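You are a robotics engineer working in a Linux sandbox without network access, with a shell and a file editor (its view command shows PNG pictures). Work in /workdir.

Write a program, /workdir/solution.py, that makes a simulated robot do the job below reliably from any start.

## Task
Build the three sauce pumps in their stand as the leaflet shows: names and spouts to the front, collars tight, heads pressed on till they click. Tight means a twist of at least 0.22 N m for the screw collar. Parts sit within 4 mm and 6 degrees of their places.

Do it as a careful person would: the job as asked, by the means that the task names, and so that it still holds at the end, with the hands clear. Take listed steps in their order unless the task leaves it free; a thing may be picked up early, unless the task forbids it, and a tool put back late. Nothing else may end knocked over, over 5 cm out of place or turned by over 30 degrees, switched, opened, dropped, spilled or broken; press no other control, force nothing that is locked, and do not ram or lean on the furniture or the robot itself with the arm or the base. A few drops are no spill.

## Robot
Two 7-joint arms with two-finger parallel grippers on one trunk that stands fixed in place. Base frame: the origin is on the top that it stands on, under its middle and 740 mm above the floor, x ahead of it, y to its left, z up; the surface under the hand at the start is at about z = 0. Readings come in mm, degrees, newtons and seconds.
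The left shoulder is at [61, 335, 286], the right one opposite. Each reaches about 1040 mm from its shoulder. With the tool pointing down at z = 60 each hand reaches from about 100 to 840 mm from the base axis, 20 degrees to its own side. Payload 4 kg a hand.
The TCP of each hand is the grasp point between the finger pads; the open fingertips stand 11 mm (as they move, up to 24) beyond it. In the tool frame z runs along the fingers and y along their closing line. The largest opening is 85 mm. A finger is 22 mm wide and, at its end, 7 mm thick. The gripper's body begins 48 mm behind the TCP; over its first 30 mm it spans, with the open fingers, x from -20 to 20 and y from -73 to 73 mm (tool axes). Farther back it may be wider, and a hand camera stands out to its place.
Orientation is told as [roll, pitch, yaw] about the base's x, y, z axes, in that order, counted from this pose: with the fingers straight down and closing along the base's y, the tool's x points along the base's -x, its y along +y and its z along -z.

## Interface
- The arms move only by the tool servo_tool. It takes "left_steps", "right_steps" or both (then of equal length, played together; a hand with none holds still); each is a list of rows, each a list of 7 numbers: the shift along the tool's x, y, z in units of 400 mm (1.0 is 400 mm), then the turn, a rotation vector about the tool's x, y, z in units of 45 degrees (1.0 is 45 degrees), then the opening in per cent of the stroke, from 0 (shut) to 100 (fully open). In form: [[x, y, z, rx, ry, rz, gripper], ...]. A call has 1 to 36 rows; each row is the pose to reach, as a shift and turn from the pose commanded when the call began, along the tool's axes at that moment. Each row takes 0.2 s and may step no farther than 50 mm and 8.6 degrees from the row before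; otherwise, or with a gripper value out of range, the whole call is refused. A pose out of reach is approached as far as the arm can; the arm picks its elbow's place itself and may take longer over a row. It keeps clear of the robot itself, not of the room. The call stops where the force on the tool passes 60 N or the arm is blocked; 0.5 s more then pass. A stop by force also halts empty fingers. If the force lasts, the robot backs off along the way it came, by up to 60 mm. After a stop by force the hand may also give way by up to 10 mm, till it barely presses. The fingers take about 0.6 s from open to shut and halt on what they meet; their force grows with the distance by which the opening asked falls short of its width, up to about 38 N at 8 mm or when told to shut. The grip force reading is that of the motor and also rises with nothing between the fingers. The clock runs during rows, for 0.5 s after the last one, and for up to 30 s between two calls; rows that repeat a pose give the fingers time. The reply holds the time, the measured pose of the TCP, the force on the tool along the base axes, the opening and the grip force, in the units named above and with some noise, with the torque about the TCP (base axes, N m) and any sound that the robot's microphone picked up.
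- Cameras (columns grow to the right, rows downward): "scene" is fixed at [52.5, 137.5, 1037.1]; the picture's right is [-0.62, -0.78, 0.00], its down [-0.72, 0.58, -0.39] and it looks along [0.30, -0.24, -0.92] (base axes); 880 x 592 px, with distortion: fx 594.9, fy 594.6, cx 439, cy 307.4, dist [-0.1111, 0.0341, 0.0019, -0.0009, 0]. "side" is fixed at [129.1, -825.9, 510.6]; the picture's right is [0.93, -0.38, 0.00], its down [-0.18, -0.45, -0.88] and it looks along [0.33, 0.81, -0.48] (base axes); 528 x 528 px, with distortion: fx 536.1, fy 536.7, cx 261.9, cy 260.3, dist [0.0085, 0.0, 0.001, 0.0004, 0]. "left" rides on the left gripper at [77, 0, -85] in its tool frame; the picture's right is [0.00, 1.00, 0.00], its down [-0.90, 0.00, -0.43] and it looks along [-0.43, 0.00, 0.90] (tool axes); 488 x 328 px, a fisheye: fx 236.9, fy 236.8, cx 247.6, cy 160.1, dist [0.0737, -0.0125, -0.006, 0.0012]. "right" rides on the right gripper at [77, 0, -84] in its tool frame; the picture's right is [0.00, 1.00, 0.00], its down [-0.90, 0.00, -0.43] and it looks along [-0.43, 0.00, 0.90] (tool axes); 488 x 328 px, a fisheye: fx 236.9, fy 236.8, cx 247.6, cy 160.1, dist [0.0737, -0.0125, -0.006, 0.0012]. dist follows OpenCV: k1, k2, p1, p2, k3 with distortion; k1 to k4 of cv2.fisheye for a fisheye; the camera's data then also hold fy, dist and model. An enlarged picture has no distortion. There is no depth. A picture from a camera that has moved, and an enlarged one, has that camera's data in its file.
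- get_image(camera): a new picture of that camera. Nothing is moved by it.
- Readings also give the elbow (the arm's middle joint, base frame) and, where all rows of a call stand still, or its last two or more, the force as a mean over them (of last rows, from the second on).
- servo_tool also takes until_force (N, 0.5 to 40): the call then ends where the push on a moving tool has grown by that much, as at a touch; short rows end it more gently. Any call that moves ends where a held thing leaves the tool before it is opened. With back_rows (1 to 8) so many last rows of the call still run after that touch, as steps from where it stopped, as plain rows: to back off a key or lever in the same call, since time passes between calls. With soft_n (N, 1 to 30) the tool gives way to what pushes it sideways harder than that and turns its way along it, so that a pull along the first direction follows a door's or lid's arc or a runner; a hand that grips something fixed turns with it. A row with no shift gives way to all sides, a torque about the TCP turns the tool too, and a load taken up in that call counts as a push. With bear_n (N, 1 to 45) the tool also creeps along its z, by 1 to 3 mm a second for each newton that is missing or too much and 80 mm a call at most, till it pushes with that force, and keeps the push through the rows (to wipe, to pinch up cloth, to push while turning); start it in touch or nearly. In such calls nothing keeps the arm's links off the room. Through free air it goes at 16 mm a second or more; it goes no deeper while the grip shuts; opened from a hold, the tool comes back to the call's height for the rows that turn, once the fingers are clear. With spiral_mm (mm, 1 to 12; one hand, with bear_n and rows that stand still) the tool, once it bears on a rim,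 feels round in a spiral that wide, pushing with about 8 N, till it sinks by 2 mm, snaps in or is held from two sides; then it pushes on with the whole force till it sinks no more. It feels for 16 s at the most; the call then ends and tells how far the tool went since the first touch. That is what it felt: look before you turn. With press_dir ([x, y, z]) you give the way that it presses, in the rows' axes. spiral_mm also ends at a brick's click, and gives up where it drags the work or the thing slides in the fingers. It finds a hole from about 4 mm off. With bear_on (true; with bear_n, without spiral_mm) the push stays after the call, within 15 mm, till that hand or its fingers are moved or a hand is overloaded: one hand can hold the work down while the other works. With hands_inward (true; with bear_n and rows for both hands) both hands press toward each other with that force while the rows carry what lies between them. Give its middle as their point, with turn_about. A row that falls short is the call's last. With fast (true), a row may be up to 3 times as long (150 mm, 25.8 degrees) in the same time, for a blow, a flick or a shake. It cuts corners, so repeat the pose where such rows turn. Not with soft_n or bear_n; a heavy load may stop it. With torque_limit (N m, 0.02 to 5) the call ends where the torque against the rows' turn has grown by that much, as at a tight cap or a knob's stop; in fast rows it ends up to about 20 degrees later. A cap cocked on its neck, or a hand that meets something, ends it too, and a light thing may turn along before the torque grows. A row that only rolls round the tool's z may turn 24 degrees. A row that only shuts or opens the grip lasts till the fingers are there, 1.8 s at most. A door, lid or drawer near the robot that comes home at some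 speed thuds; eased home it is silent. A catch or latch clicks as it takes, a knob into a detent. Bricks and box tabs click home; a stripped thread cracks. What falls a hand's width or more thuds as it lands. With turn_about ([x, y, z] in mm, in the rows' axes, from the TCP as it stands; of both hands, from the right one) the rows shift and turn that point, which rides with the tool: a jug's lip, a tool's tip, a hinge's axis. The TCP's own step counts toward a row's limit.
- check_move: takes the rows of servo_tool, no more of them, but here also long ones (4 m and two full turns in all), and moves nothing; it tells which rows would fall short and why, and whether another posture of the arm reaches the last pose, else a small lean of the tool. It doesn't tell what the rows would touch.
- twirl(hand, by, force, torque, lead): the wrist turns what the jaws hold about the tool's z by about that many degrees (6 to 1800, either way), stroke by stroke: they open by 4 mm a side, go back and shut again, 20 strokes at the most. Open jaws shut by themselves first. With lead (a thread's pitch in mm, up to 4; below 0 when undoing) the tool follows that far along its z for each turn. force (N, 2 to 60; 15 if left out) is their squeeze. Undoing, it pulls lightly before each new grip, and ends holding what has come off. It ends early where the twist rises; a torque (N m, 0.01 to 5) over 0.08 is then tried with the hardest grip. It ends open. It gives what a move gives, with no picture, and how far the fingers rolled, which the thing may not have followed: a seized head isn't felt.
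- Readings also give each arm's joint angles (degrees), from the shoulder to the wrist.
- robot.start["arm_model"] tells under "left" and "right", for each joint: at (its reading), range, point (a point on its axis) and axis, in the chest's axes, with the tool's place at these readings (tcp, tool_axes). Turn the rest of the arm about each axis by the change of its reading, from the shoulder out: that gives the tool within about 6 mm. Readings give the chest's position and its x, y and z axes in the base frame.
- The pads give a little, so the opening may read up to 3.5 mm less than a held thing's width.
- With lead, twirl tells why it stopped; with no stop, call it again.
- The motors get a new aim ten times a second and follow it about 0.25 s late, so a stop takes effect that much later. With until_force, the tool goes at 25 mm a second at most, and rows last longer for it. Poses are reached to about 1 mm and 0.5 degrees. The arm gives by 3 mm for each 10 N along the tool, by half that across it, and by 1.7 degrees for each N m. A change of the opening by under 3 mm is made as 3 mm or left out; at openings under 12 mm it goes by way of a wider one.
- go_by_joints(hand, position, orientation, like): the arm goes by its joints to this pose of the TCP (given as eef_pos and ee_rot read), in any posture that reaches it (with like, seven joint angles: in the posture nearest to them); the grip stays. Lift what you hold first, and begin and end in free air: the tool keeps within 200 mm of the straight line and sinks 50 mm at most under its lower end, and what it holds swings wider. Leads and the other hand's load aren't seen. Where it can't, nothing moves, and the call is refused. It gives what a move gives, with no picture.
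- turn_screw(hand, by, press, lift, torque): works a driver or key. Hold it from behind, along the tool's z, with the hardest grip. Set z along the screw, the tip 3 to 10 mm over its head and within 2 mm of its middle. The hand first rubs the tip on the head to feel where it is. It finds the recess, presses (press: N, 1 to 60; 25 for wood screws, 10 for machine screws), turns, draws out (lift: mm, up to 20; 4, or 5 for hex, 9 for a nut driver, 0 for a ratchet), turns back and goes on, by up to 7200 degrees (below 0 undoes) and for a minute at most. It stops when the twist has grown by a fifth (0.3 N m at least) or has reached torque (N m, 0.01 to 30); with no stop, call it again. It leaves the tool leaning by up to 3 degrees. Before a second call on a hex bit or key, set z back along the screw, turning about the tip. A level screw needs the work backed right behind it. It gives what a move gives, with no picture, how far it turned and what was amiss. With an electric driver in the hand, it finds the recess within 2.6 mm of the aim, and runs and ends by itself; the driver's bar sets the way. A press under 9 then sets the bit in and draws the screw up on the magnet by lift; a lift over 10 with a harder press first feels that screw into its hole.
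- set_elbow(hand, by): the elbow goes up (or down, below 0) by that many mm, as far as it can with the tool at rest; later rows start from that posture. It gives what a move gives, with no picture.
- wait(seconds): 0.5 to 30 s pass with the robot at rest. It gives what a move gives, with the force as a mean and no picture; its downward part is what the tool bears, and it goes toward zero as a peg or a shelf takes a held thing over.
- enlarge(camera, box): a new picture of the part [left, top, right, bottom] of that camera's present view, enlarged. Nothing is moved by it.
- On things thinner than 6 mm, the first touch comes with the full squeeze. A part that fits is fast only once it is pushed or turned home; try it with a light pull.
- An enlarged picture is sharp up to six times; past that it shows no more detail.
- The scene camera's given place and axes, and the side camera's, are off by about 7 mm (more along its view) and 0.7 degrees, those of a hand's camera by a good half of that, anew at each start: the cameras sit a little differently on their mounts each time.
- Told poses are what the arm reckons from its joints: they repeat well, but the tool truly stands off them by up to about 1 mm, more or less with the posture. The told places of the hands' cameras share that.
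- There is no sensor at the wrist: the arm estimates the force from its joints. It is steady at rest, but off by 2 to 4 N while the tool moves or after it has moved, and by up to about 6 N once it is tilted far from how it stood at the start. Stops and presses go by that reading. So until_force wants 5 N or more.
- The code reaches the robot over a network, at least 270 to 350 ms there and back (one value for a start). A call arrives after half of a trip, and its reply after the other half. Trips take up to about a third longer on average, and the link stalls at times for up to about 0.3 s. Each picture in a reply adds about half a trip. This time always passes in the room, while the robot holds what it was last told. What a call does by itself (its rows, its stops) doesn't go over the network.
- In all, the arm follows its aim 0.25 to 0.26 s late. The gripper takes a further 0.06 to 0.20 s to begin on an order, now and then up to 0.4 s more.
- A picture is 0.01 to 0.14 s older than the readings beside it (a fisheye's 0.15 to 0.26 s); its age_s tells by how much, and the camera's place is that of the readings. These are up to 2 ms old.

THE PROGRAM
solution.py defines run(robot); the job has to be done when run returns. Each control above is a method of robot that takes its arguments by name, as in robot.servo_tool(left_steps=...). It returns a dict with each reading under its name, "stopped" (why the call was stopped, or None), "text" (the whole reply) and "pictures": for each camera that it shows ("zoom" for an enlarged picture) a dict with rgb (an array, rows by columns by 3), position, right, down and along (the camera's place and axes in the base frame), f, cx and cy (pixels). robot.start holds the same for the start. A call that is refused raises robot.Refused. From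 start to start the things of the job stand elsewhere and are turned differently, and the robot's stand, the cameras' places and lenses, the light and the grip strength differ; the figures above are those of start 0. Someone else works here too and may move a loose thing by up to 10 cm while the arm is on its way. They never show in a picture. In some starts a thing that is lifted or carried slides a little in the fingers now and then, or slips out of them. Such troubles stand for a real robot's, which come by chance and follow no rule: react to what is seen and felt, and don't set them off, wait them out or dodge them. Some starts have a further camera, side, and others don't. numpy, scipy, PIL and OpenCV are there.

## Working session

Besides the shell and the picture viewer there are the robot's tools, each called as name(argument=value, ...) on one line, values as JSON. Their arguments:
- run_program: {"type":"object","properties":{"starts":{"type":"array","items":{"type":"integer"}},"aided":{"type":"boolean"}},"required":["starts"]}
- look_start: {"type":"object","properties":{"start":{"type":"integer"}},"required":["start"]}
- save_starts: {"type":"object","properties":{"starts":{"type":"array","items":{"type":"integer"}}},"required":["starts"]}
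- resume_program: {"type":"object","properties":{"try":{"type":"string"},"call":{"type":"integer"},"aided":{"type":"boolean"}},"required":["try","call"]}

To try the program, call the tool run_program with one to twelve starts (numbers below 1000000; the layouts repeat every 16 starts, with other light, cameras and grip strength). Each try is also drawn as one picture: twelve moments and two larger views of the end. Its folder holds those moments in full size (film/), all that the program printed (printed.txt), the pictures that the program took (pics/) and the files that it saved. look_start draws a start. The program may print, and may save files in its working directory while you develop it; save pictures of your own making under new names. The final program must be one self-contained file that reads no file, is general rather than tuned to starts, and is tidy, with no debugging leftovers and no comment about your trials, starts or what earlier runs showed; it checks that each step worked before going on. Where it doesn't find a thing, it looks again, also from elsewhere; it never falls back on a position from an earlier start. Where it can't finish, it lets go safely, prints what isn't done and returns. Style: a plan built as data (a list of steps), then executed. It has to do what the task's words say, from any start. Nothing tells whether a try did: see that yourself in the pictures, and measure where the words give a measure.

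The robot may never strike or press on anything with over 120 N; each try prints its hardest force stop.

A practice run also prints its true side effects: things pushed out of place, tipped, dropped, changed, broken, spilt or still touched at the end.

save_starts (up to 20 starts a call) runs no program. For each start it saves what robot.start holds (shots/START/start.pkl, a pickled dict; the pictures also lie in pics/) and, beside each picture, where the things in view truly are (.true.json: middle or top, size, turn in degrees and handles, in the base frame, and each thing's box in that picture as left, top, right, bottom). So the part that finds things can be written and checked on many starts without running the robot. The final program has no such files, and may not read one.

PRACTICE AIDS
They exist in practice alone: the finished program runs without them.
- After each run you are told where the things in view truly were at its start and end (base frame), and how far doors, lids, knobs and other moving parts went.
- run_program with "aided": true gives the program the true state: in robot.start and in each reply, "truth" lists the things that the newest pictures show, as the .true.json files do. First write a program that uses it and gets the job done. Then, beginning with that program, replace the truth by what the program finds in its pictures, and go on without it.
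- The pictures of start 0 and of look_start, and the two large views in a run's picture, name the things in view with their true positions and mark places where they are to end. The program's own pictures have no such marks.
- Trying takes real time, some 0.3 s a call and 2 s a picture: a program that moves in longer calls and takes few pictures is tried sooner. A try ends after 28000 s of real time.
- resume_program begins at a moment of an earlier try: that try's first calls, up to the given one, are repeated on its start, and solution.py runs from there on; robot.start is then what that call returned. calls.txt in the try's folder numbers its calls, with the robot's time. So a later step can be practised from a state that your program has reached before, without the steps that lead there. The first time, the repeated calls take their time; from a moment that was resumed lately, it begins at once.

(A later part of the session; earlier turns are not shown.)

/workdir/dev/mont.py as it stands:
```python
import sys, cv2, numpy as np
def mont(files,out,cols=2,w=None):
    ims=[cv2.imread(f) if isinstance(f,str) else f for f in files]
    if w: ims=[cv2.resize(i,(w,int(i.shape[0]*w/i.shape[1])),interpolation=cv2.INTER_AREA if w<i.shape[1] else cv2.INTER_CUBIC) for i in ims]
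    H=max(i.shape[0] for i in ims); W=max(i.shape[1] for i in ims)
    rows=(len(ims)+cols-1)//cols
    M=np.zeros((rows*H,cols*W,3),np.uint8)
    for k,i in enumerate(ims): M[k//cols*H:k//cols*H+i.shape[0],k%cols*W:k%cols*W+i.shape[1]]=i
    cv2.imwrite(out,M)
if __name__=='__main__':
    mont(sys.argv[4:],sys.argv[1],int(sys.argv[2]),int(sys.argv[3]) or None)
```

```bash
cd /workdir && awk '/STEP chili head/,/it stays/' runs/015_start67/log.txt | sed 's/ q \[.*\]//' | cut -c1-200; cat dev/off.py; grep -n "^kit\|^mount" runs/015_start67/log.txt | cut -c1-160
```

```text
==== STEP chili head real 1429
  way right cost 96 lean 24 turn -150
   #501 r pick/peek servo 21  t 1092 [ 519.8 -268.3  181.8] [-10.9   7.7 156. ] F [ 0.3 -1.2  1.7] w 34.6 
   #502 r pick/peek servo 17  t 1097 [ 559.3 -280.8  175.6] [ -0.2 -23.7  30.2] F [ 1.2 -0.7  1.7] w 34.6 
   #503 picture 133 f 1128
  refit pick 1 True head [ 523.5 -304.6    0. ] yaw 179.9 lean 0.0 sc 0.66 | true-est [-49.5  93.6 130.5] dyaw -178 tilt 0 z [130.0, 152.0]
   #504 r pick servo 5  t 1099 [ 510.9 -309.    74.2] [  0.1 -24.   30.2] F [ 1.  -1.8  1.2] w 34.6 
   #505 picture 134 f 983
  refit pick 2 True head [ 523.8 -304.5    0. ] yaw -179.9 lean 0.0 sc 0.62 | true-est [-49.8  93.5 130.5] dyaw -178 tilt 0 z [130.0, 152.0]
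   #506 r pick/align servo 4 {'until_force': 8} t 1102 [ 511.5 -308.7   53.8] [ -0.1 -24.2  29.9] F [ 0.6 -1.2  2.1] w 34.6 
   #507 r pick/align servo 1 {'until_force': 8} t 1103 [ 511.6 -308.5   52. ] [ -0.1 -24.2  29.9] F [ 0.8 -0.9  1.7] w 34.6 
   #508 r pick/align servo 1 {'until_force': 8} t 1104 [ 511.4 -309.7   49. ] [  0.2 -23.8  30.3] F [ 1.6 -0.5  1.5] w 34.6 
   #509 r pick/align servo 1 {'until_force': 8} t 1106 [ 511.8 -308.8   47.8] [ -0.2 -24.2  29.9] F [ 1.  -0.3  1.5] w 34.6 
   #510 r pick/align servo 1 {'until_force': 8} t 1106 [ 510.9 -308.4   45.2] [  0.2 -23.8  30.3] F [ 1.7 -0.9  2.1] w 34.6 
   #511 r pick/lower servo 6 {'until_force': 7} t 1108 [ 511.  -308.6   29.6] [ -0.1 -24.2  29.9] F [ 1.9 -1.5  2.5] w 34.6 
  -> 0.19279300262007837
   #512 r pick servo 1  t 1110 [ 510.9 -308.7   29.7] [ -0.1 -24.2  29.9] F [ 1.9 -1.4  2.8] w 25.5 
   #513 r set_in/peek servo 23  t 1116 [ 407.2 -166.3  211.4] [   5.   -17.9 -173.2] F [ 0.  -2.3 -0.7] w 25.5 
   #514 r set_in/peek servo 3  t 1118 [ 391.5 -146.6  211.8] [   0.1  -24.2 -149.5] F [ 1.7 -1.8 -0.2] w 25.5 
   #515 picture 135 f 1196
  refit set_in 1 True plunger [ 425.6 -123.3   88. ] yaw 165.4 lean 0.1 sc 0.74 | true-est [0.5 0.3 0. ] dyaw 90 tilt 0 z [88.0, 138.0]
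   #516 r set_in servo 3  t 1120 [ 438.9 -118.   191.2] [   0.   -24.  -149.6] F [ 0.7 -2.4 -0.5] w 25.5 
   #517 picture 136 f 812
  inhand True head [ 420.6 -127.4  159.4] yaw 0.3 lean 4.5 sc 0.62 | true-est [  4.7 -84.2 -27.2] dyaw 2 tilt 0 z [130.0, 152.0]
   #518 r set_in/align servo 2 {'until_force': 8} t 1124 [ 441.  -116.   182.9] [   0.3  -19.4 -149.7] F [ 0.8 -2.2  1.3] w 25.5 
   #519 r set_in/align servo 1 {'until_force': 8} t 1125 [ 441.5 -114.9  179.2] [  -0.5  -19.6 -149.5] F [ 1.2 -1.6  1.4] w 25.5 
   #520 r set_in/lower servo 7 {'until_force': 7} t 1127 [ 442.2 -115.4  169.6] [  -0.2  -19.2 -149.6] F [ 1.6 -0.8  1.3] w 25.5 stopped in row 6 (right hand): the force on the tool changed by as much
  -> 6.299500434994883
   #521 r set_in/press servo 1  t 1128 [ 442.  -115.3  169.6] [  -0.1  -19.2 -149.7] F [ 2.5 -1.1  4.7] w 25.5 
   #522 r set_in/press servo 1  t 1129 [ 442.  -115.2  169.5] [  -0.1  -19.3 -149.7] F [ 2.  -1.5 10.4] w 25.5 
   #523 r set_in/press servo 1  t 1130 [ 442.  -115.4  169.4] [  -0.1  -19.4 -149.6] F [ 1.8 -0.7 14.3] w 25.5 
   #524 r set_in/press servo 1  t 1131 [ 442.6 -114.8  168.5] [   0.   -19.5 -149.7] F [ 1.5 -1.7 18.6] w 25.5 
   #525 r set_in/press servo 1  t 1132 [ 442.5 -114.9  168.6] [  -0.1  -19.3 -149.6] F [ 1.9 -0.3 21.8] w 25.5 
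   #526 r set_in/press servo 1  t 1133 [ 442.5 -114.9  168.5] [  -0.1  -19.2 -149.7] F [ 2.7 -0.6 27.3] w 25.5 
   #527 r set_in/press servo 2  t 1135 [ 441.8 -114.8  168.6] [  -0.1  -19.3 -149.6] F [ 1.8 -1.2  0.3] w 25.5 
  -> (np.float64(5.199500434994889), False)
   #528 r set_in servo 1  t 1136 [ 442.1 -114.8  168.5] [  -0.1  -19.3 -149.7] F [ 1.7 -1.2  0.3] w 34.6 
   #529 r push servo 5  t 1138 [ 425.2 -123.4  198.4] [   0.2   -0.1 -149.7] F [ 1.3 -2.  -0.3] w 34.6 
   #530 r push servo 1  t 1140 [ 425.3 -123.4  198.2] [   0.2   -0.2 -149.7] F [ 1.3 -2.  -0.5] w 0.0 
   #531 r push/align servo 1 {'until_force': 8} t 1141 [ 425.6 -123.1  193.5] [  -0.1    0.  -149.4] F [ 0.3 -2.7  0.1] w 0.0 
   #532 r push/align servo 1 {'until_force': 8} t 1142 [ 425.6 -124.   189.6] [  -0.1    0.  -149.4] F [ 0.4 -1.3  1.5] w 0.0 
   #533 r push/align servo 1 {'until_force': 8} t 1143 [ 425.5 -123.   189. ] [  -0.1    0.  -149.8] F [ 1.1 -1.9  1.1] w 0.0 
   #534 r push/lower servo 6 {'until_force': 7} t 1145 [ 426.  -124.3  172.1] [  -0.1    0.  -149.9] F [ 1.7 -1.2  1.4] w 0.0 
  -> -3.136352085016739
   #535 r push/press servo 1  t 1146 [ 426.  -124.1  172.3] [  -0.1    0.  -149.9] F [ 1.7 -1.2  1.4] w 0.0 
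  -> (np.float64(-3.136352085016739), False)
   #536 r push servo 1  t 1147 [ 425.7 -123.4  197. ] [   0.3    0.1 -149.4] F [ 1.6 -1.5 -0.2] w 0.0 
  setback it stays -3 mm from home
import sys,pickle,time,glob,os
sys.path.insert(0,'/workdir/dev')
from mont import mont
for _f in sorted(glob.glob('/workdir/dev/src/*.py')):
    exec(compile(open(_f).read(),_f,'exec'))
np.set_printoptions(precision=2,suppress=True,linewidth=170)
def draw(view,parts,others=(),up=2,match=None):
    im=cv2.resize(view.rgb[:,:,::-1],None,fx=up,fy=up,interpolation=cv2.INTER_CUBIC)
    m=cv2.resize(view.clear(),None,fx=up,fy=up,interpolation=cv2.INTER_NEAREST)
    im[cv2.Canny(m*255,50,100)>0]=(255,0,0)
    for p in parts:
        pts,px,n,g=view.edges(p,[*parts,*others],step_for(p))
        for u in px: cv2.circle(im,tuple(np.int32(((u+0.5)*up-0.5)*16)),12,(0,255,0),-1,cv2.LINE_AA,4)
    return im
KN={'pump stand':'stand','pump barrel':'barrel','pump plunger':'plunger','screw collar':'collar','pump head':'head','drip pan':'pan'}
def from_truth(t):
    k=KN.get(t['name'],'crock' if 'crock' in t['name'] else None)
    if k is None: return None
    T=frame(t['centre'][0],t['centre'][1],t['foot_top_z'][0],t['yaw']-90)
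    if k=='head': T=T@frame(-24)
    p=Part(k,T); p.name=t['name']; p.tilt=t['tilt']; return p
def truth_parts(tr): return [p for p in map(from_truth,tr) if p]
def load(path,tags=None):
    d=pickle.load(open(path,'rb'))
    mounts={'left':np.eye(4),'right':np.eye(4)}
    vs=[]
    for v in d['views']:
        if v['side'] not in mounts or 'dist' in v['pic'] and v['pic']['dist'] is not None: continue
        if tags and v['tag'] not in tags: continue
        w=View(v['pic'],mounts[v['side']],v['tool'],v['width']); w.rgb=v['pic']['rgb']; w.side=v['side']; w.tag=v['tag']; w.truth=v.get('truth'); vs.append(w)
    return vs,mounts,truth_parts(d['truth'])
def pp(p): return '%s xyz %s yaw %.1f lean %.1f score %.2f'%(p.kind,p.pose[:3,3],yaw_of(p.pose),lean_of(p.pose),p.score)
def pinhole(p,f=200,size=(900,640)):
    K=np.array([[p['f'],0,p['cx']],[0,p['fy'],p['cy']],[0,0,1]]); K2=np.array([[f,0,size[0]/2],[0,f,size[1]/2],[0,0,1.]])
    if p['model']=='fisheye': m=cv2.fisheye.initUndistortRectifyMap(K,np.array(p['dist']),np.eye(3),K2,size,cv2.CV_32FC1)
    else: m=cv2.initUndistortRectifyMap(K,np.array(p['dist']),np.eye(3),K2,size,cv2.CV_32FC1)
    q={k:v for k,v in p.items() if k not in('dist','model')}
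    q.update(rgb=cv2.remap(p['rgb'],m[0],m[1],cv2.INTER_CUBIC),f=f,cx=size[0]/2,cy=size[1]/2); return q
def load2(run):
    d=pickle.load(open(glob.glob(f'/workdir/runs/{run}/data.pkl')[0],'rb'))
    return d['views']
def mk(v):
    p=dict(v['pic']); p['rgb']=cv2.imdecode(p['rgb'],1)
    w=View(p,v['mount'].copy(),v['tool'],v['width']); w.rgb=p['rgb']; w.truth=v['truth']; w.tag=v['tag']; w.n=v['n']
    w.kit=[Part(k,T.copy(),0.5,n) for k,n,T in v['kit']]; return w
def raw(w,size=380):
    im=cv2.resize(w.rgb[:,:,::-1],(size,size),interpolation=cv2.INTER_AREA if w.rgb.shape[0]>size else cv2.INTER_CUBIC)
    cv2.putText(im,'%d %s'%(w.n,w.tag.split('/')[-1]),(3,14),0,0.45,(0,255,255),1); return im
75:mount left [-0.35, 1.45, -0.67, 0.09, -0.01, -0.06]
76:mount right [1.21, -0.34, -9.53, -0.35, -0.08, 0.41]
77:kit stand [ 451.9 -123.7    0. ] yaw 0.4 lean 0.0 sc 0.62 | true-est [-52.9  -0.3   0. ] dyaw 180 tilt 0 z [0.0, 26.0]
78:kit leaflet [516.  -71.6   0. ] yaw -179.7 lean 0.0 sc 0.31
79:kit pan [ 151.9 -204.7    0. ] yaw 109.9 lean 0.0 sc 0.65 | true-est [-0.9 -0.3  0. ] dyaw -180 tilt 0 z [0.0, 18.0]
80:kit chili [544.4 229.6   0. ] yaw 18.2 lean 0.0 sc 0.65 | true-est [-0.4  0.4  0. ] dyaw 180 tilt 0 z [0.0, 78.0]
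81:kit steak [191.8   3.2   0. ] yaw 84.5 lean 0.0 sc 0.64 | true-est [ 0.2 -0.2  0. ] dyaw 90 tilt 0 z [0.0, 78.0]
82:kit mustard [172.7 101.1   0. ] yaw 48.0 lean 0.0 sc 0.61 | true-est [ 0.3 -0.1  0. ] dyaw 91 tilt 0 z [0.0, 78.0]
83:kit barrel rack [ 418.8 -449.9    0. ] yaw 90.0 lean 0.0 sc 0.81
84:kit plunger rack [ 455.5 -358.2    0. ] yaw 90.9 lean 0.0 sc 0.62
85:kit collar [273.9   4.3   0. ] yaw 0.0 lean 0.0 sc 0.75 | true-est [ 0.1 -0.3  0.5] dyaw -164 tilt 0 z [0.0, 17.0]
86:kit collar [422.2 236.5   0. ] yaw 0.0 lean 0.0 sc 0.74 | true-est [-0.2 -0.5  0.5] dyaw 127 tilt 0 z [0.0, 17.0]
87:kit collar [433.8  81.1   0. ] yaw -0.0 lean 0.0 sc 0.74 | true-est [ 0.2 -0.1  0.5] dyaw 160 tilt 0 z [0.0, 17.0]
88:kit barrel [ 207.6 -384.1    0. ] yaw 0.0 lean 0.0 sc 0.69 | true-est [0.4 0.1 0. ] dyaw -81 tilt 0 z [0.0, 90.0]
89:kit barrel [ 252.5 -458.6    0. ] yaw 0.0 lean 0.0 sc 0.68 | true-est [-0.5 -0.4  0. ] dyaw 25 tilt 0 z [0.0, 90.0]
90:kit barrel [ 564.4 -433.9    0. ] yaw -0.0 lean 0.0 sc 0.64 | true-est [-1.4 -0.1  0. ] dyaw -113 tilt 0 z [0.0, 90.0]
91:kit head [ 260.6 -310.7    0. ] yaw 164.1 lean 0.0 sc 0.65 | true-est [-0.6  0.1  0.5] dyaw -0 tilt 0 z [0.0, 21.0]
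92:kit head [ 412.5 -291.4    0. ] yaw 178.5 lean 0.0 sc 0.63 | true-est [-0.5 -0.3  0.5] dyaw 1 tilt 0 z [0.0, 21.0]
93:kit head [ 523.9 -304.8    0. ] yaw -180.0 lean 0.0 sc 0.61 | true-est [-111.9   13.8    0.5] dyaw -1 tilt 0 z [0.0, 21.0]
94:kit plunger [ 523. -357.    5.] yaw 91.0 lean 0.0 sc 0.51 | true-est [-1.  0.  0.] dyaw 90 tilt 0 z [5.0, 55.0]
95:kit plunger [ 457.2 -358.1    5. ] yaw 91.0 lean 0.0 sc 0.50 | true-est [-1.2  0.1  0. ] dyaw 90 tilt 0 z [5.0, 55.0]
96:kit plunger [ 391.6 -359.2    5. ] yaw 91.0 lean 0.0 sc 0.51 | true-est [-1.6  0.2  0. ] dyaw 90 tilt 0 z [5.0, 55.0]
```

View /workdir/runs/015_start67/film.png

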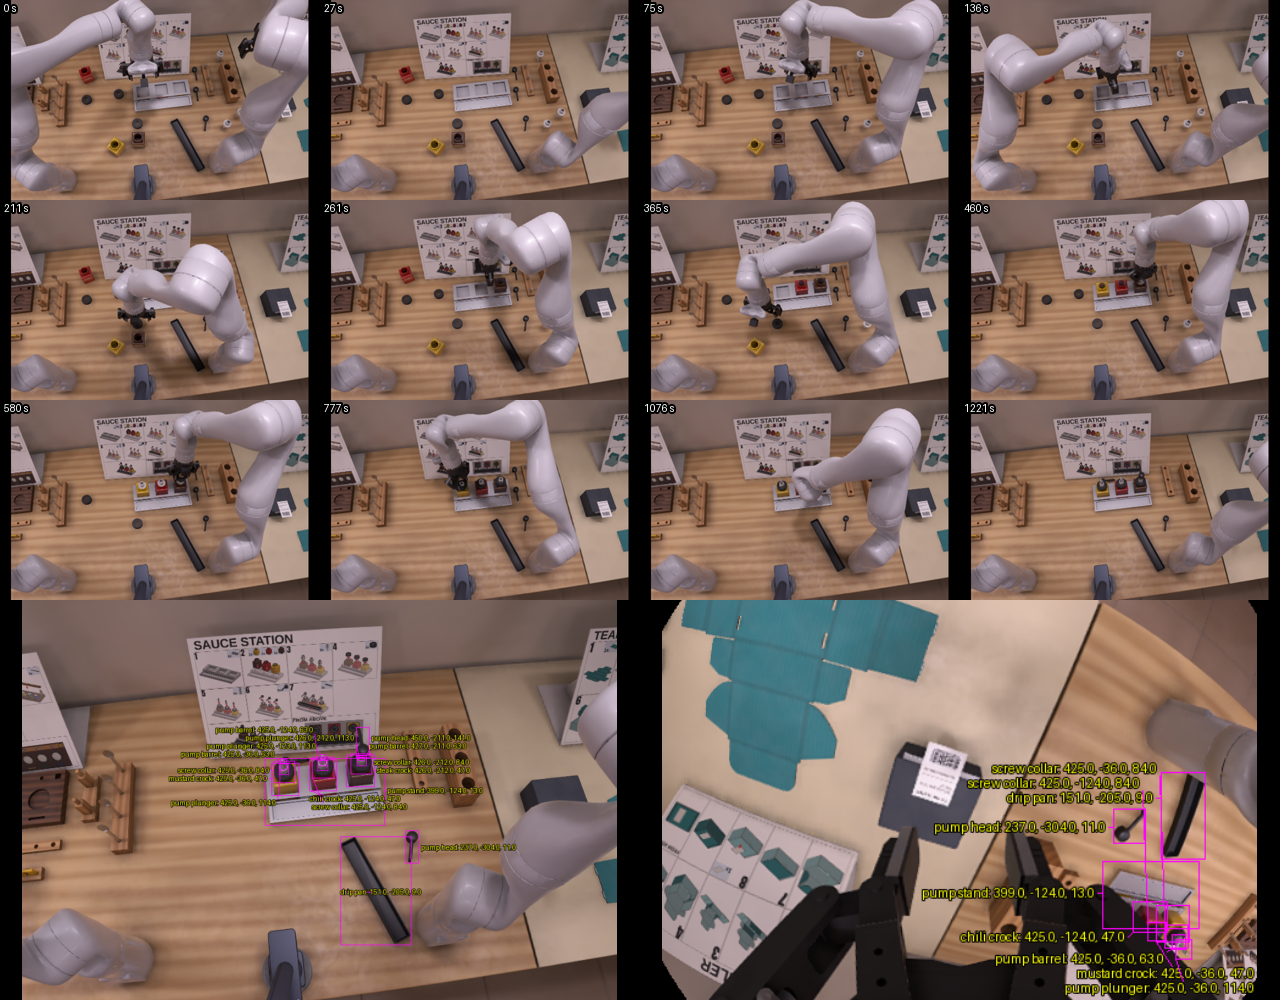

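```bash
cd /workdir && cat dev/src/b_model.py dev/src/c_sfind.py
```

```text
# ---------------------------------------------------------------------------- part models

@dataclass(frozen=True)
class Solid:
    """An upright box with rounded corners, or a cylinder; a hollow one is only a rim at z1."""
    half_x: float
    half_y: float
    z0: float
    z1: float
    corner: float = 0.0
    fillet: float = 0.0
    place: tuple = ()
    hollow: bool = False
    drawn: bool = True

    @lru_cache(None)
    def pose(self):
        return frame(*self.place)

    @lru_cache(None)
    def outline(self, step):
        """Points round the cross-section and their outward normals."""
        core = np.array([self.half_x - self.corner, self.half_y - self.corner, 0])
        points, normals = [], []
        for quarter in range(4):
            axes = frame(yaw=90 * quarter)[:3, :3]
            out, along = np.abs(axes.T @ core)[:2]
            count, arc = round(2 * along / step), round(1.57 * self.corner / min(step, 1.5))
            for s in (np.arange(count) + 0.5) / max(count, 1):
                points.append(axes @ [out + self.corner, along * (2 * s - 1), 0])
                normals.append(axes[:, 0])
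            for s in (np.arange(arc) + 0.5) / max(arc, 1) * np.pi / 2:
                normals.append(axes @ [np.cos(s), np.sin(s), 0])
                points.append(axes @ [out, along, 0] + self.corner * normals[-1])
        return np.array(points), np.array(normals)

    def edges(self, eye, step):
        """Points and tangents of the edges that face an eye, both in the part's frame."""
        eye = moved(inv(self.pose()), eye)
        outline, normals = self.outline(step)
        up = np.sign(self.z1 - self.z0)
        points, tangents = [], []
        for z, sign in ((self.z1, up),) if self.hollow else ((self.z1, up), (self.z0, -up)):
            core = outline - self.fillet * normals + [0, 0, z - sign * self.fillet]
            side, cap = ((eye - core) * normals).sum(1), (eye[2] - core[:, 2]) * sign
            seen = cap > 0 if self.hollow else (side * cap < 0) | ((cap > 0) & (self.fillet < 1.3))
            side, cap = np.where(side * cap < 0, np.abs([side, cap]), 1.0)
            bulge = unit(cap[:, None] * normals + side[:, None] * [0, 0, sign])
            points.append((core + self.fillet * bulge)[seen])
            tangents.append(np.cross([0, 0, 1], normals[seen]))
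        heights = np.arange(self.z0 + self.fillet + 1, self.z1 - self.fillet - 1, step)
        for signs in () if self.hollow else itertools.product((1, -1), (1, -1), (0,)):
            core = np.multiply(signs, [self.half_x - self.corner, self.half_y - self.corner, 0])
            across = unit(np.cross([0, 0, 1], eye - core))
            if across[0] * across[1] * signs[0] * signs[1] > 0:
                points.append(core + self.corner * np.abs(across) * signs + np.outer(heights, [0, 0, 1]))
                tangents.append(np.tile([0.0, 0, 1], (len(heights), 1)))
        return moved(self.pose(), np.vstack(points)), np.vstack(tangents) @ self.pose()[:3, :3].T

    def hides(self, points, eye):
        """Which points, in the part's frame, have this solid between them and the eye."""
        local = inv(self.pose())
        start = moved(local, points) - [0, 0, (self.z0 + self.z1) / 2]
        ray = (eye - points) @ local[:3, :3].T + 1e-9
        shrink = 0.3 + 0.4 * self.fillet
        half = np.array([self.half_x, self.half_y, (self.z1 - self.z0) / 2]) - shrink
        radius = np.hypot(self.half_x - self.corner, self.half_y - self.corner) + self.corner - shrink
        one, two = (-half - start) / ray, (half - start) / ray
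        length = (ray[:, :2] ** 2).sum(1)
        middle = -(start[:, :2] * ray[:, :2]).sum(1) / length
        chord = np.sqrt(np.maximum(middle ** 2 - ((start[:, :2] ** 2).sum(1) - radius ** 2) / length, 0))
        enter = np.maximum(np.minimum(one, two).max(1), middle - chord)
        leave = np.minimum(np.maximum(one, two).min(1), middle + chord)
        return np.maximum(enter, 0) < np.minimum(leave, 1)

    @lru_cache(None)
    def cloud(self, step):
        """Points all over the surface, in the part's frame."""
        spread = lambda low, high: np.linspace(low, high, int((high - low) / step) + 2)
        xs, ys = spread(-self.half_x, self.half_x), spread(-self.half_y, self.half_y)
        grid = np.stack(np.meshgrid(xs, ys, spread(self.z0, self.z1), indexing="ij"), -1)
        shell = np.ones(grid.shape[:3], bool)
        shell[1:-1, 1:-1, 1:-1] = False
        points = grid[shell]
        core = np.array([self.half_x, self.half_y]) - self.corner
        inner = np.clip(points[:, :2], -core, core)
        outer = points[:, :2] - inner
        points[:, :2] = inner + unit(outer) * np.minimum(norm(outer, axis=1), self.corner)[:, None]
        return moved(self.pose(), points)


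def rod(radius, z0, z1, **options):
    return Solid(radius, radius, z0, z1, radius, **options)


def rim(radius, z, **options):
    return rod(radius, z - 1, z, hollow=True, **options)


def sheet(low, high, half_width, **options):
    """A rectangle on the leaflet, measured up its slope."""
    x, _, z = moved(frame(z=4, pitch=60.5), np.array([-(low + high) / 2, 0, 0]))
    return Solid((high - low) / 2, half_width, -2, 0, place=(x, 0, z, 0, 60.5), **options)


def gripper(width):
    """The hand, in the tool frame, with its fingers this far apart."""
    tip = fingertip(width)
    solids = [Solid(36, 44, -150, -72, 25), Solid(14, 14, -100, -70, place=(77, 0)),
              Solid(25, 16, -125, -92, place=(55, 0)), rod(48, -320, -150),
              Solid(25, 30, -190, -145, place=(65, 0)), Solid(20, 40, -80, -48)]
    for sign in (1, -1):
        span = lambda half_x, y0, y1, z0, z1: Solid(half_x, (y1 - y0) / 2, z0, z1,
                                                    place=(0, sign * (y0 + y1) / 2))
        knuckle = 64 + width / 9
        solids += [span(11, width / 2, width / 2 + 7, tip - 8, tip),
                   span(11, width / 2, width / 2 + 14, tip - 38, tip - 8),
                   span(20, width / 2 + 2, width / 2 + 14, tip - 58, tip - 38),
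                   span(14, width / 2 + 14, width / 2 + 31, tip - 58, tip - 42),
                   span(20, 10, max(40, width / 2 + 14), -85, tip - 58),
                   span(14, 10, (width / 2 + 31 + knuckle) / 2, tip - 70, tip - 58),
                   span(14, 10, knuckle, -85, tip - 70)]
    return tuple(solids)


def fingertip(width):
    """How far the fingertips stand beyond the TCP."""
    return np.sqrt(57.5 ** 2 - (width / 2 - 5.5) ** 2) - 33


PITCH = 88.0
POCKET_X, POCKET_FLOOR = -26.3, 8.0
RECESS_X, RECESS_FLOOR = 39.3, 8.0

SHAPES = {
    "stand": (Solid(39.5, 135, 0, 26, place=(-26.5, 0)), Solid(26.5, 135, 0, 13, place=(39.5, 0)),
              Solid(20.5, 126.5, RECESS_FLOOR, 13, place=(RECESS_X, 0), hollow=True),
              *(Solid(29.3, 29.3, POCKET_FLOOR, 26, place=(POCKET_X, y), hollow=True)
                for y in (-PITCH, 0, PITCH))),
    "crock": (Solid(28, 28, 0, 62, 4, 4), rod(18.75, 60, 78, fillet=0.5), rim(16, 78)),
    "barrel": (rod(4, 0, 33), rod(11, 38, 59), rod(14.75, 63, 68, drawn=False), rod(18.2, 68, 70.2),
               rod(10.1, 70.2, 88.7), rim(9.2, 90), rim(7.5, 90), rim(6.45, 88.7)),
    "collar": (rod(23.6, 0, 15.5), rim(22.1, 17), rim(11.25, 17), rod(20.3, 14, 0, hollow=True)),
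    "plunger": (rod(6, 0, 42.1), rod(4, 42.1, 49), rim(3, 50)),
    "head": (rod(13, 0, 17), rim(11.5, 19.2), rod(3.75, 13, 52.9, place=(0, 0, 14.05, 0, 90.6)),
             rod(3.75, 0, 9.7, place=(52.9, 0, 12.5, 0, 140))),
    "pan": (Solid(19, 125, 0, 18, 3), Solid(17.8, 123.8, 2, 18, 2, hollow=True)),
    "plunger rack": (Solid(16, 95, 0, 18),),
    "barrel rack": (Solid(23, 95, 0, 74), *(rim(16, 74, place=(0, y)) for y in (-66, 0, 66))),
    "leaflet": (sheet(0, 300, 210), sheet(8, 270, 201.5, hollow=True), sheet(94, 182, 201.5, hollow=True),
                sheet(94, 270, 100.7, hollow=True)),
}
SHAPES["full rack"] = SHAPES["plunger rack"] + tuple(
    rod(radius, z0, z1, place=(0, y)) for y in (-66, 0, 66) for radius, z0, z1 in ((6, 18, 47), (4, 47, 55)))
SYMMETRY = {"stand": 360, "crock": 90, "barrel": 0, "collar": 0, "plunger": 0, "head": 360, "pan": 180,
            "plunger rack": 180, "full rack": 180, "barrel rack": 180}
ROUND = [kind for kind, period in SYMMETRY.items() if not period]


@dataclass(eq=False)
class Part:
    """A thing on the table. Its frame has z up its axis and x toward its front."""
    kind: str
    pose: np.ndarray
    score: float = 0.0
    name: str = ""

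    @property
    def solids(self):
        return SHAPES[self.kind]

    def cloud(self, step):
        return moved(self.pose, cloud_of(self.solids, step))

    def share_in(self, other):
        """The share of this part's surface that lies within another part."""
        points = moved(inv(other.pose), self.cloud(6))
        return np.any([solid.hides(points, points + 0.01) for solid in other.solids if not solid.hollow],
                      axis=0).mean()


@lru_cache(64)
def cloud_of(solids, step):
    return np.vstack([solid.cloud(step) for solid in solids if not solid.hollow])


@dataclass(frozen=True)
class Stock:
    """How many of a kind the kit has, and what tells one from the things round it."""
    count: int
    cell: float
    score: float
    light: tuple = (-9, 9)


STOCK = {"pan": Stock(1, 3, 0.3, (-9, -0.15)), "crock": Stock(3, 1.5, 0.3), "barrel rack": Stock(1, 3, 0.35),
         "full rack": Stock(1, 3, 0.28), "collar": Stock(3, 1.5, 0.36, (-9, -0.2)),
         "barrel": Stock(3, 1.5, 0.34, (-0.35, 9)), "head": Stock(3, 1.5, 0.34, (-9, -0.2)),
         "plunger": Stock(3, 1.0, 0.34, (-0.35, 9))}
SAUCES = {"steak": (-0.47, 0.1, -0.05), "chili": (-0.4, 0.63, 0.05), "mustard": (-0.15, 0.05, -0.65)}
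RACKED, NAME_BAND = 5.0, (28, 54)


def find(kind, sweep, known, rests=(frame(),)):
    """Parts of a kind that a sweep shows and that aren't known yet, the clearest first."""
    stock, found = STOCK[kind], []
    leaflets = [part for part in known if part.kind == "leaflet"]
    candidates = [part for rest in rests for part in sweep.search(kind, rest, stock.count + 5)]
    for part in candidates:
        fit([part], sweep.views, [other for other in known if part.share_in(other) == 0], (4, 2, 2))
    for part in sorted(candidates, key=lambda part: -part.score):
        tone = tint(part, sweep.views, known)
        if (part.score > stock.score and stock.light[0] < tone[0] < stock.light[1]
                and all(part.share_in(other) + other.share_in(part) < 0.3 for other in [*known, *found])
                and not any(lies_behind(part, leaflet) for leaflet in leaflets)):
            part.name = min(SAUCES, key=lambda sauce: norm(tone - SAUCES[sauce])) if kind == "crock" else kind
            found.append(part)
    return found


def lies_behind(part, leaflet):
    x, y = (inv(leaflet.pose) @ part.pose)[:2, 3]
    return x < (0 if abs(y) < leaflet.solids[0].half_y else -Room.WALL_DEPTH)


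def find_stand(views):
    """The stand: pale, and bluer than the table all over."""
    stands = Sweep(views, (400, -200), 700, 4).search("stand", frame(), 4)
    for stand in stands:
        fit([stand], views, reaches=(8, 5, 3, 2))
        stand.name = "stand"
    return max(stands, key=lambda stand: stand.score + 0.5 * tint(stand, views)[2])


def find_leaflet(stand, views):
    """The leaflet, which leans back behind the stand."""
    starts = [frame(stand.pose[0, 3] + x, stand.pose[1, 3] + y, yaw=180)
              for x in (80, 105, 130, 155) for y in (-75, -45, -15, 15, 45, 75)]
    leaflet = best_fit(Part("leaflet", None, name="leaflet"), views, [stand], starts, reaches=(20, 12, 7, 4))
    return best_fit(leaflet, views, [stand], near(leaflet.pose, 5) + near(leaflet.pose, 10), reaches=(4, 3, 2, 2))


def find_kit(stand, views):
    """Everything of the kit that the views show round the stand."""
    kit = [stand, find_leaflet(stand, views)]
    sweeps = {cell: Sweep(views, stand.pose[:2, 3] - [30, 0], 540, cell) for cell in (1.5, 3)}
    for kind, stock in STOCK.items():
        for part in find(kind, sweeps[stock.cell], kit) if kind != "plunger" else ():
            if sum(other.name == part.name for other in kit) < (1 if kind == "crock" else stock.count):
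                kit.append(part)
    for rack in [part for part in kit if part.kind == "full rack"]:
        rack.kind = rack.name = "plunger rack"
        kit += [Part("plunger", rack.pose @ frame(0, y, RACKED), 0.5, "plunger") for y in (-66, 0, 66)]
    return kit


def lettering(face, view, parts):
    """How strongly a crock's face, given as the crock's frame turned to it, shows upright strokes."""
    grid = np.stack(np.meshgrid(28.0, np.arange(-19, 19, 0.4), np.arange(*NAME_BAND, 0.8)), -1)[:, 0]
    points = moved(face, grid)
    if view.shows(points[::4, ::3].reshape(-1, 3), parts).mean() < 0.7:
        return np.nan
    patch = cv2.GaussianBlur(view.tones(view.project(points)), (0, 0), 1.2)
    return float(np.median(np.abs(patch[3:] - patch[:-3]).sum(2).max(1)))
```

```bash
cd /workdir && cat dev/src/c_see.py dev/src/c_seek.py
```

```text
# -------------------------------------------------------------------------------- seeing

FLAT, UPRIGHT, FREE = (0, 1, 5), (0, 1, 2, 5), (0, 1, 2, 3, 4, 5)


class View:
    """An undistorted picture, with the hand that took it. mount corrects the told camera pose.

    Its tones are the logarithms of brightness, redness and blueness, packed as whole numbers.
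    """

    STEPS = np.float32(4096)

    def __init__(self, picture, mount, tool, width):
        self.told, self.mount = np.eye(4), mount
        self.told[:3] = np.array([picture[key] for key in ("right", "down", "along", "position")]).T
        self.f, self.centre = picture["f"], np.array([picture["cx"], picture["cy"]])
        self.tool, self.width = tool, width
        self.hand = [moved(tool, solid.cloud(100)) for solid in gripper(round(width))[5:]]
        self.mask, self.masked_for = None, 0
        self.size = np.array(picture["rgb"].shape[1::-1])
        light = np.log(np.sqrt(cv2.GaussianBlur(np.float32(picture["rgb"]) ** 2, (0, 0), 0.8)) + 30)
        tones = light @ np.float32([[0.33, 2, 0], [0.34, -2, -2], [0.33, 0, 2]])
        slopes = [cv2.Sobel(tones, -1, dx, 1 - dx, scale=1 / 8) for dx in (1, 0)]
        self.noise = float(np.median(norm(np.dstack(slopes), axis=2))) + 0.002
        self.packed = np.int16(tones * self.STEPS)

    @property
    def pose(self):
        return self.told @ self.mount

    def project(self, points):
        local = moved(inv(self.pose), points)
        return local[..., :2] / np.maximum(local[..., 2:], 1) * self.f + self.centre

    def sample(self, image, pixels):
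        pixels = np.float32(pixels).reshape(len(pixels), -1, 2)
        return cv2.remap(image, pixels, None, cv2.INTER_LINEAR, borderMode=cv2.BORDER_REPLICATE)

    def tones(self, pixels):
        return self.sample(self.packed, pixels) / self.STEPS

    def shows(self, points, parts=()):
        """Which points lie in the picture and behind neither the hand nor one of the parts."""
        pixels = self.project(points)
        seen = ((pixels > 3) & (pixels < self.size - 4)).all(1)
        eye = self.pose[:3, 3]
        if seen.any():
            x, y, z = moved(inv(self.tool), points[seen]).T
            between_pads = (np.abs(y) < self.width / 2 + 0.5) & (x > -0.9 * z - 45)
            seen[seen] = between_pads | (self.sample(self.clear(), pixels[seen])[:, 0] > 0)
        for part in parts:
            local = inv(part.pose)
            for solid in part.solids:
                if seen.any() and not solid.hollow:
                    seen[seen] = ~solid.hides(moved(local, points[seen]), moved(local, eye))
        return seen

    def clear(self):
        """A mask of the picture without the hand."""
        if np.abs(self.mount - self.masked_for).max() > 0.5:
            self.mask, self.masked_for = np.ones(self.size[::-1], np.uint8), self.mount.copy()
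            for corners in self.hand:
                hull = cv2.convexHull(np.int32(self.project(corners)))
                cv2.fillConvexPoly(self.mask, hull, 0)
                cv2.polylines(self.mask, [hull], True, 0, int(self.f / 50) + 1)
        return self.mask

    def edges(self, part, parts, step):
        """The part's visible edge points, their picture normals, and pixels per mm of shift."""
        eye = moved(inv(part.pose), self.pose[:3, 3])
        found = [solid.edges(eye, step) for solid in part.solids if solid.drawn]
        points = moved(part.pose, np.vstack([points for points, _ in found]))
        tangents = np.vstack([tangents for _, tangents in found]) @ part.pose[:3, :3].T
        seen = self.shows(points, {part, *parts})
        points, tangents = points[seen], tangents[seen]
        pixels = self.project(points)
        normals = unit(self.project(points + 0.1 * tangents) - pixels)[:, ::-1] * [1, -1]
        gains = ((self.project(points[:, None] + 0.1 * np.eye(3)) - pixels[:, None])
                 * normals[:, None]).sum(2) * 10
        return points, pixels, normals, gains

    def match(self, pixels, normals, reach):
        """For each edge point, the offset to the best picture edge within reach, and its merit."""
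        steps = np.linspace(-1, 1, 25)
        line = pixels[:, None] + (steps[:, None] * (normals * reach[:, None])[:, None])
        forth, aside = 0.8 * normals[:, None], 0.8 * normals[:, None, ::-1] * [1, -1]
        a, b, c, d = (self.tones(line + i * forth + j * aside) for i in (1, -1) for j in (1, -1))
        across, along = norm(a + b - c - d, axis=2) / 3.2, norm(a - b + c - d, axis=2) / 3.2
        merit = across ** 2 / (across ** 2 + 6 * along ** 2 + (2 * self.noise) ** 2)
        linear = across * np.exp(0.6 * (a + b + c + d)[..., 0])
        before, here, after = linear[:, :-2], linear[:, 1:-1], linear[:, 2:]
        peaks = (here > before) & (here >= after)
        best = np.argmax(peaks * (merit * across ** 0.3 * np.exp(-1.5 * steps ** 2))[:, 1:-1], axis=1)
        pick = np.arange(len(best)), best
        fraction = 0.5 * (before - after)[pick] / np.minimum((before - 2 * here + after)[pick], -1e-9)
        return ((steps[best + 1] + np.clip(fraction, -0.5, 0.5) / 12) * reach,
                (peaks * merit[:, 1:-1])[pick])


def fit(parts, views, others=(), reaches=(4, 2.5, 1.5, 1, 1), freedom=FLAT, axes=None, mount=None):
    """Moves parts (and a camera's mount, if given) till their edges lie on the pictures' edges.

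    The parts move in the given degrees of freedom of `axes`, or else of a level frame at
    their middle. Each part's score is the share of its visible edges that the pictures show.
    """
    count = 6 * len(parts) + 6
    for reach in reaches:
        free = [6 * i + j for i in range(len(parts)) for j in freedom]
        if mount is not None:
            free += range(count - 6, count if reach < 5 else count - 3)
        normal, pull = np.eye(count) * 0.3, np.zeros(count)
        pivots = [frame(*part.cloud(100).mean(0)) if axes is None else axes for part in parts]
        for i, (part, pivot) in enumerate(zip(parts, pivots)):
            met = total = 0.0
            for view in views:
                points, pixels, normals, gains = view.edges(part, [*parts, *others], step_for(part))
                if len(points) < 8:
                    continue
                scale = norm(gains, axis=1)
                span = np.maximum(reach * scale, 2.5)
                offsets, merit = view.match(pixels, normals, span)
                rows = np.zeros((len(points), count))
                rows[:, 6 * i:6 * i + 6] = leverage(pivot, points, gains)
                if view.mount is mount:
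                    rows[:, -6:] = -leverage(view.pose, points, gains)
                weights = merit / (1 + (offsets / (0.35 * span)) ** 2) / (1 + (0.3 * scale) ** 2)
                normal += (rows.T * weights) @ rows
                pull += (rows.T * weights) @ offsets
                met += (scale * merit * np.exp(-(offsets / (1.2 + 0.5 * scale)) ** 2)).sum()
                total += scale.sum()
            part.score = met / (total + 10)
        change = np.zeros(count)
        change[free] = np.linalg.solve(normal[np.ix_(free, free)], pull[free])
        for i, (part, pivot) in enumerate(zip(parts, pivots)):
            pose = pivot @ twist(change[6 * i:6 * i + 6]) @ inv(pivot) @ part.pose
            part.pose = pose @ frame(yaw=-yaw_of(inv(part.pose) @ pose)) if part.kind in ROUND else pose
        if mount is not None:
            mount[:] = mount @ twist(change[-6:])


def leverage(pivot, points, gains):
    """Pixels that edge points move for each mm and degree of motion in a pivot's axes."""
    turns = np.radians(np.cross(points - pivot[:3, 3], gains))
    return np.hstack([gains @ pivot[:3, :3], turns @ pivot[:3, :3]])


def step_for(part):
    return float(np.clip(round(max(solid.half_y for solid in part.solids) / 14), 1, 6))


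def best_fit(part, views, others, starts, allowed=bool, **options):
    """A copy of the part, fitted from the best of several starting poses."""
    copies = [replace(part, pose=start) for start in starts]
    for copy in copies:
        fit([copy], views, [other for other in others if other is not part], **options)
    return max(copies, key=lambda copy: copy.score * allowed(copy))


def near(pose, spread):
    return [frame(x, y) @ pose for x, y in spread * np.array([[0, 0], [1, 0], [-1, 0], [0, 1], [0, -1]])]


def calibrate(mount, parts, views):
    """Finds how a camera truly sits on its hand, from views of the same parts all round."""
    results = []
    for shift in np.vstack([np.zeros(3), np.diag([5, 5, 8]), np.diag([-5, -5, -8])]):
        mount[:], copies = frame(*shift), [replace(part) for part in parts]
        fit(copies, views, reaches=(16, 12, 12, 8, 8, 6, 4, 3, 2, 1.5, 1, 1), mount=mount)
        results.append((sum(copy.score for copy in copies), mount.copy(), copies))
    _, mount[:], copies = max(results, key=lambda result: result[0])
    for part, copy in zip(parts, copies):
        part.pose = copy.pose if copy.score > 0.4 else part.pose


class Sweep:
    """Edge directions in level planes over a square of the table, merged from several views."""

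    def __init__(self, views, centre, half, cell):
        self.views, self.cell, self.planes = views, cell, {}
        self.corner, self.size = np.asarray(centre[:2]) - half, cv2.getOptimalDFTSize(int(2 * half / cell))

    def plane(self, z):
        """The spectrum of the edge directions at one height, as complex numbers of double angle."""
        if z not in self.planes:
            total, weights = np.zeros((self.size,) * 2, np.complex64), np.zeros((self.size,) * 2, np.float32)
            grid = np.array([[self.cell, 0, self.corner[0]], [0, self.cell, self.corner[1]], [0, 0, z], [0, 0, 1]])
            for view in self.views:
                warp = np.c_[np.diag([view.f, view.f, 0])[:, :2], [*view.centre, 1]] @ inv(view.pose)[:3] @ grid
                level = lambda image, size: cv2.warpPerspective(
                    image, warp, size, flags=cv2.INTER_LINEAR | cv2.WARP_INVERSE_MAP)
                depth = np.float32(warp[2, 2] + warp[2, 0] * np.arange(self.size)
                                   + warp[2, 1] * np.arange(self.size)[:, None])
                valid = cv2.erode(level(view.clear(), depth.shape), None, iterations=2) * (depth > 40) * (depth < 900)
                x, y, width, height = cv2.boundingRect(valid)
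                if min(width, height) < 5:
                    continue
                cut = np.s_[y:y + height, x:x + width]
                pixels = view.f * self.cell / np.maximum(depth[cut], 40)
                blur = float(np.median(pixels)) / 2
                tones = cv2.GaussianBlur(view.packed, (0, 0), blur) if blur > 0.8 else view.packed
                tones = level(tones, (x + width, y + height))[cut] / View.STEPS
                slope = cv2.Sobel(tones, -1, 1, 0, scale=1 / 8) + 1j * cv2.Sobel(tones, -1, 0, 1, scale=1 / 8)
                energy = (np.abs(slope) ** 2).sum(2)
                weight = valid[cut] * np.minimum(pixels, 1.5) ** 2
                total[cut] += weight * (slope ** 2).sum(2) / (
                    (energy + cv2.dilate(energy, None)) / 2 + 9 * view.noise ** 2 * np.minimum(pixels, 2) ** 2)
                weights[cut] += weight
            self.planes[z] = fft.fft2(total / (weights + 0.1))
        return self.planes[z]

    def search(self, kind, rest, count):
        """The likeliest poses of a part that lies as `rest` does, anywhere and at any yaw."""
        eye, model = moved(inv(rest), np.array([1, 2, 3000.0])), Part(kind, rest)
        found = [solid.edges(eye, self.cell) for solid in model.solids if solid.drawn]
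        points, tangents = (np.vstack(column) for column in zip(*found))
        seen = ~np.any([solid.hides(points, eye) for solid in model.solids if not solid.hollow], axis=0)
        points, tangents = moved(rest, points[seen]), tangents[seen] @ rest[:3, :3].T
        spots, lines = points @ [1, 1j, 0] / self.cell, -(tangents @ [1, 1j, 0]) ** 2
        levels = np.rint(points[:, 2] / 3).astype(int) * 3
        period = SYMMETRY[kind] if abs(rest[2, 2]) > 0.99 else 360
        yaws = np.linspace(0, period, int(np.radians(period) * np.abs(spots).max() / 2.5) + 1, endpoint=False)
        best, best_yaw = np.full((self.size,) * 2, -1.0), np.zeros((self.size,) * 2)
        for yaw in yaws:
            turn, spectrum = np.exp(1j * np.radians(yaw)), 0
            for z in np.unique(levels):
                stencil, at = np.zeros((self.size,) * 2, np.complex64), spots[levels == z] * turn
                np.add.at(stencil, tuple(np.rint([at.imag, at.real]).astype(int) % self.size), lines[levels == z] * turn ** 2)
                spectrum = spectrum + self.plane(z) * fft.fft2(stencil).conj()
            score = fft.ifft2(spectrum).real / len(points)
            best_yaw[score > best], best = yaw, np.maximum(best, score)
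        rows, columns = np.nonzero(best == cv2.dilate(best, None, iterations=int(10 / self.cell)))
        order = np.argsort(-best[rows, columns])[:count]
        return [Part(kind, frame(*(self.corner + self.cell * np.array([column, row])), yaw=best_yaw[row, column])
                     @ rest, best[row, column]) for row, column in zip(rows[order], columns[order])]


def tint(part, views, parts=()):
    """A part's median brightness, redness and blueness, less those of the table round it."""
    surface = part.cloud(3 * step_for(part))
    middle = surface.mean(0) * [1, 1, 0]
    spokes = surface * [1, 1, 0] - middle
    ground = middle + spokes + 25 * unit(spokes)
    tints, weights = [], []
    for view in views:
        own, around_it = (points[view.shows(points, {part, *parts})] for points in (surface, ground))
        if min(len(own), len(around_it)) > 5:
            tones = [np.median(view.tones(view.project(points))[:, 0], axis=0)
                     for points in (own, around_it)]
            tints.append(tones[0] - tones[1])
            weights.append(len(own) * view.f / norm(view.pose[:3, 3] - middle))
    return np.average(tints, axis=0, weights=weights) if tints else np.zeros(3)
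```

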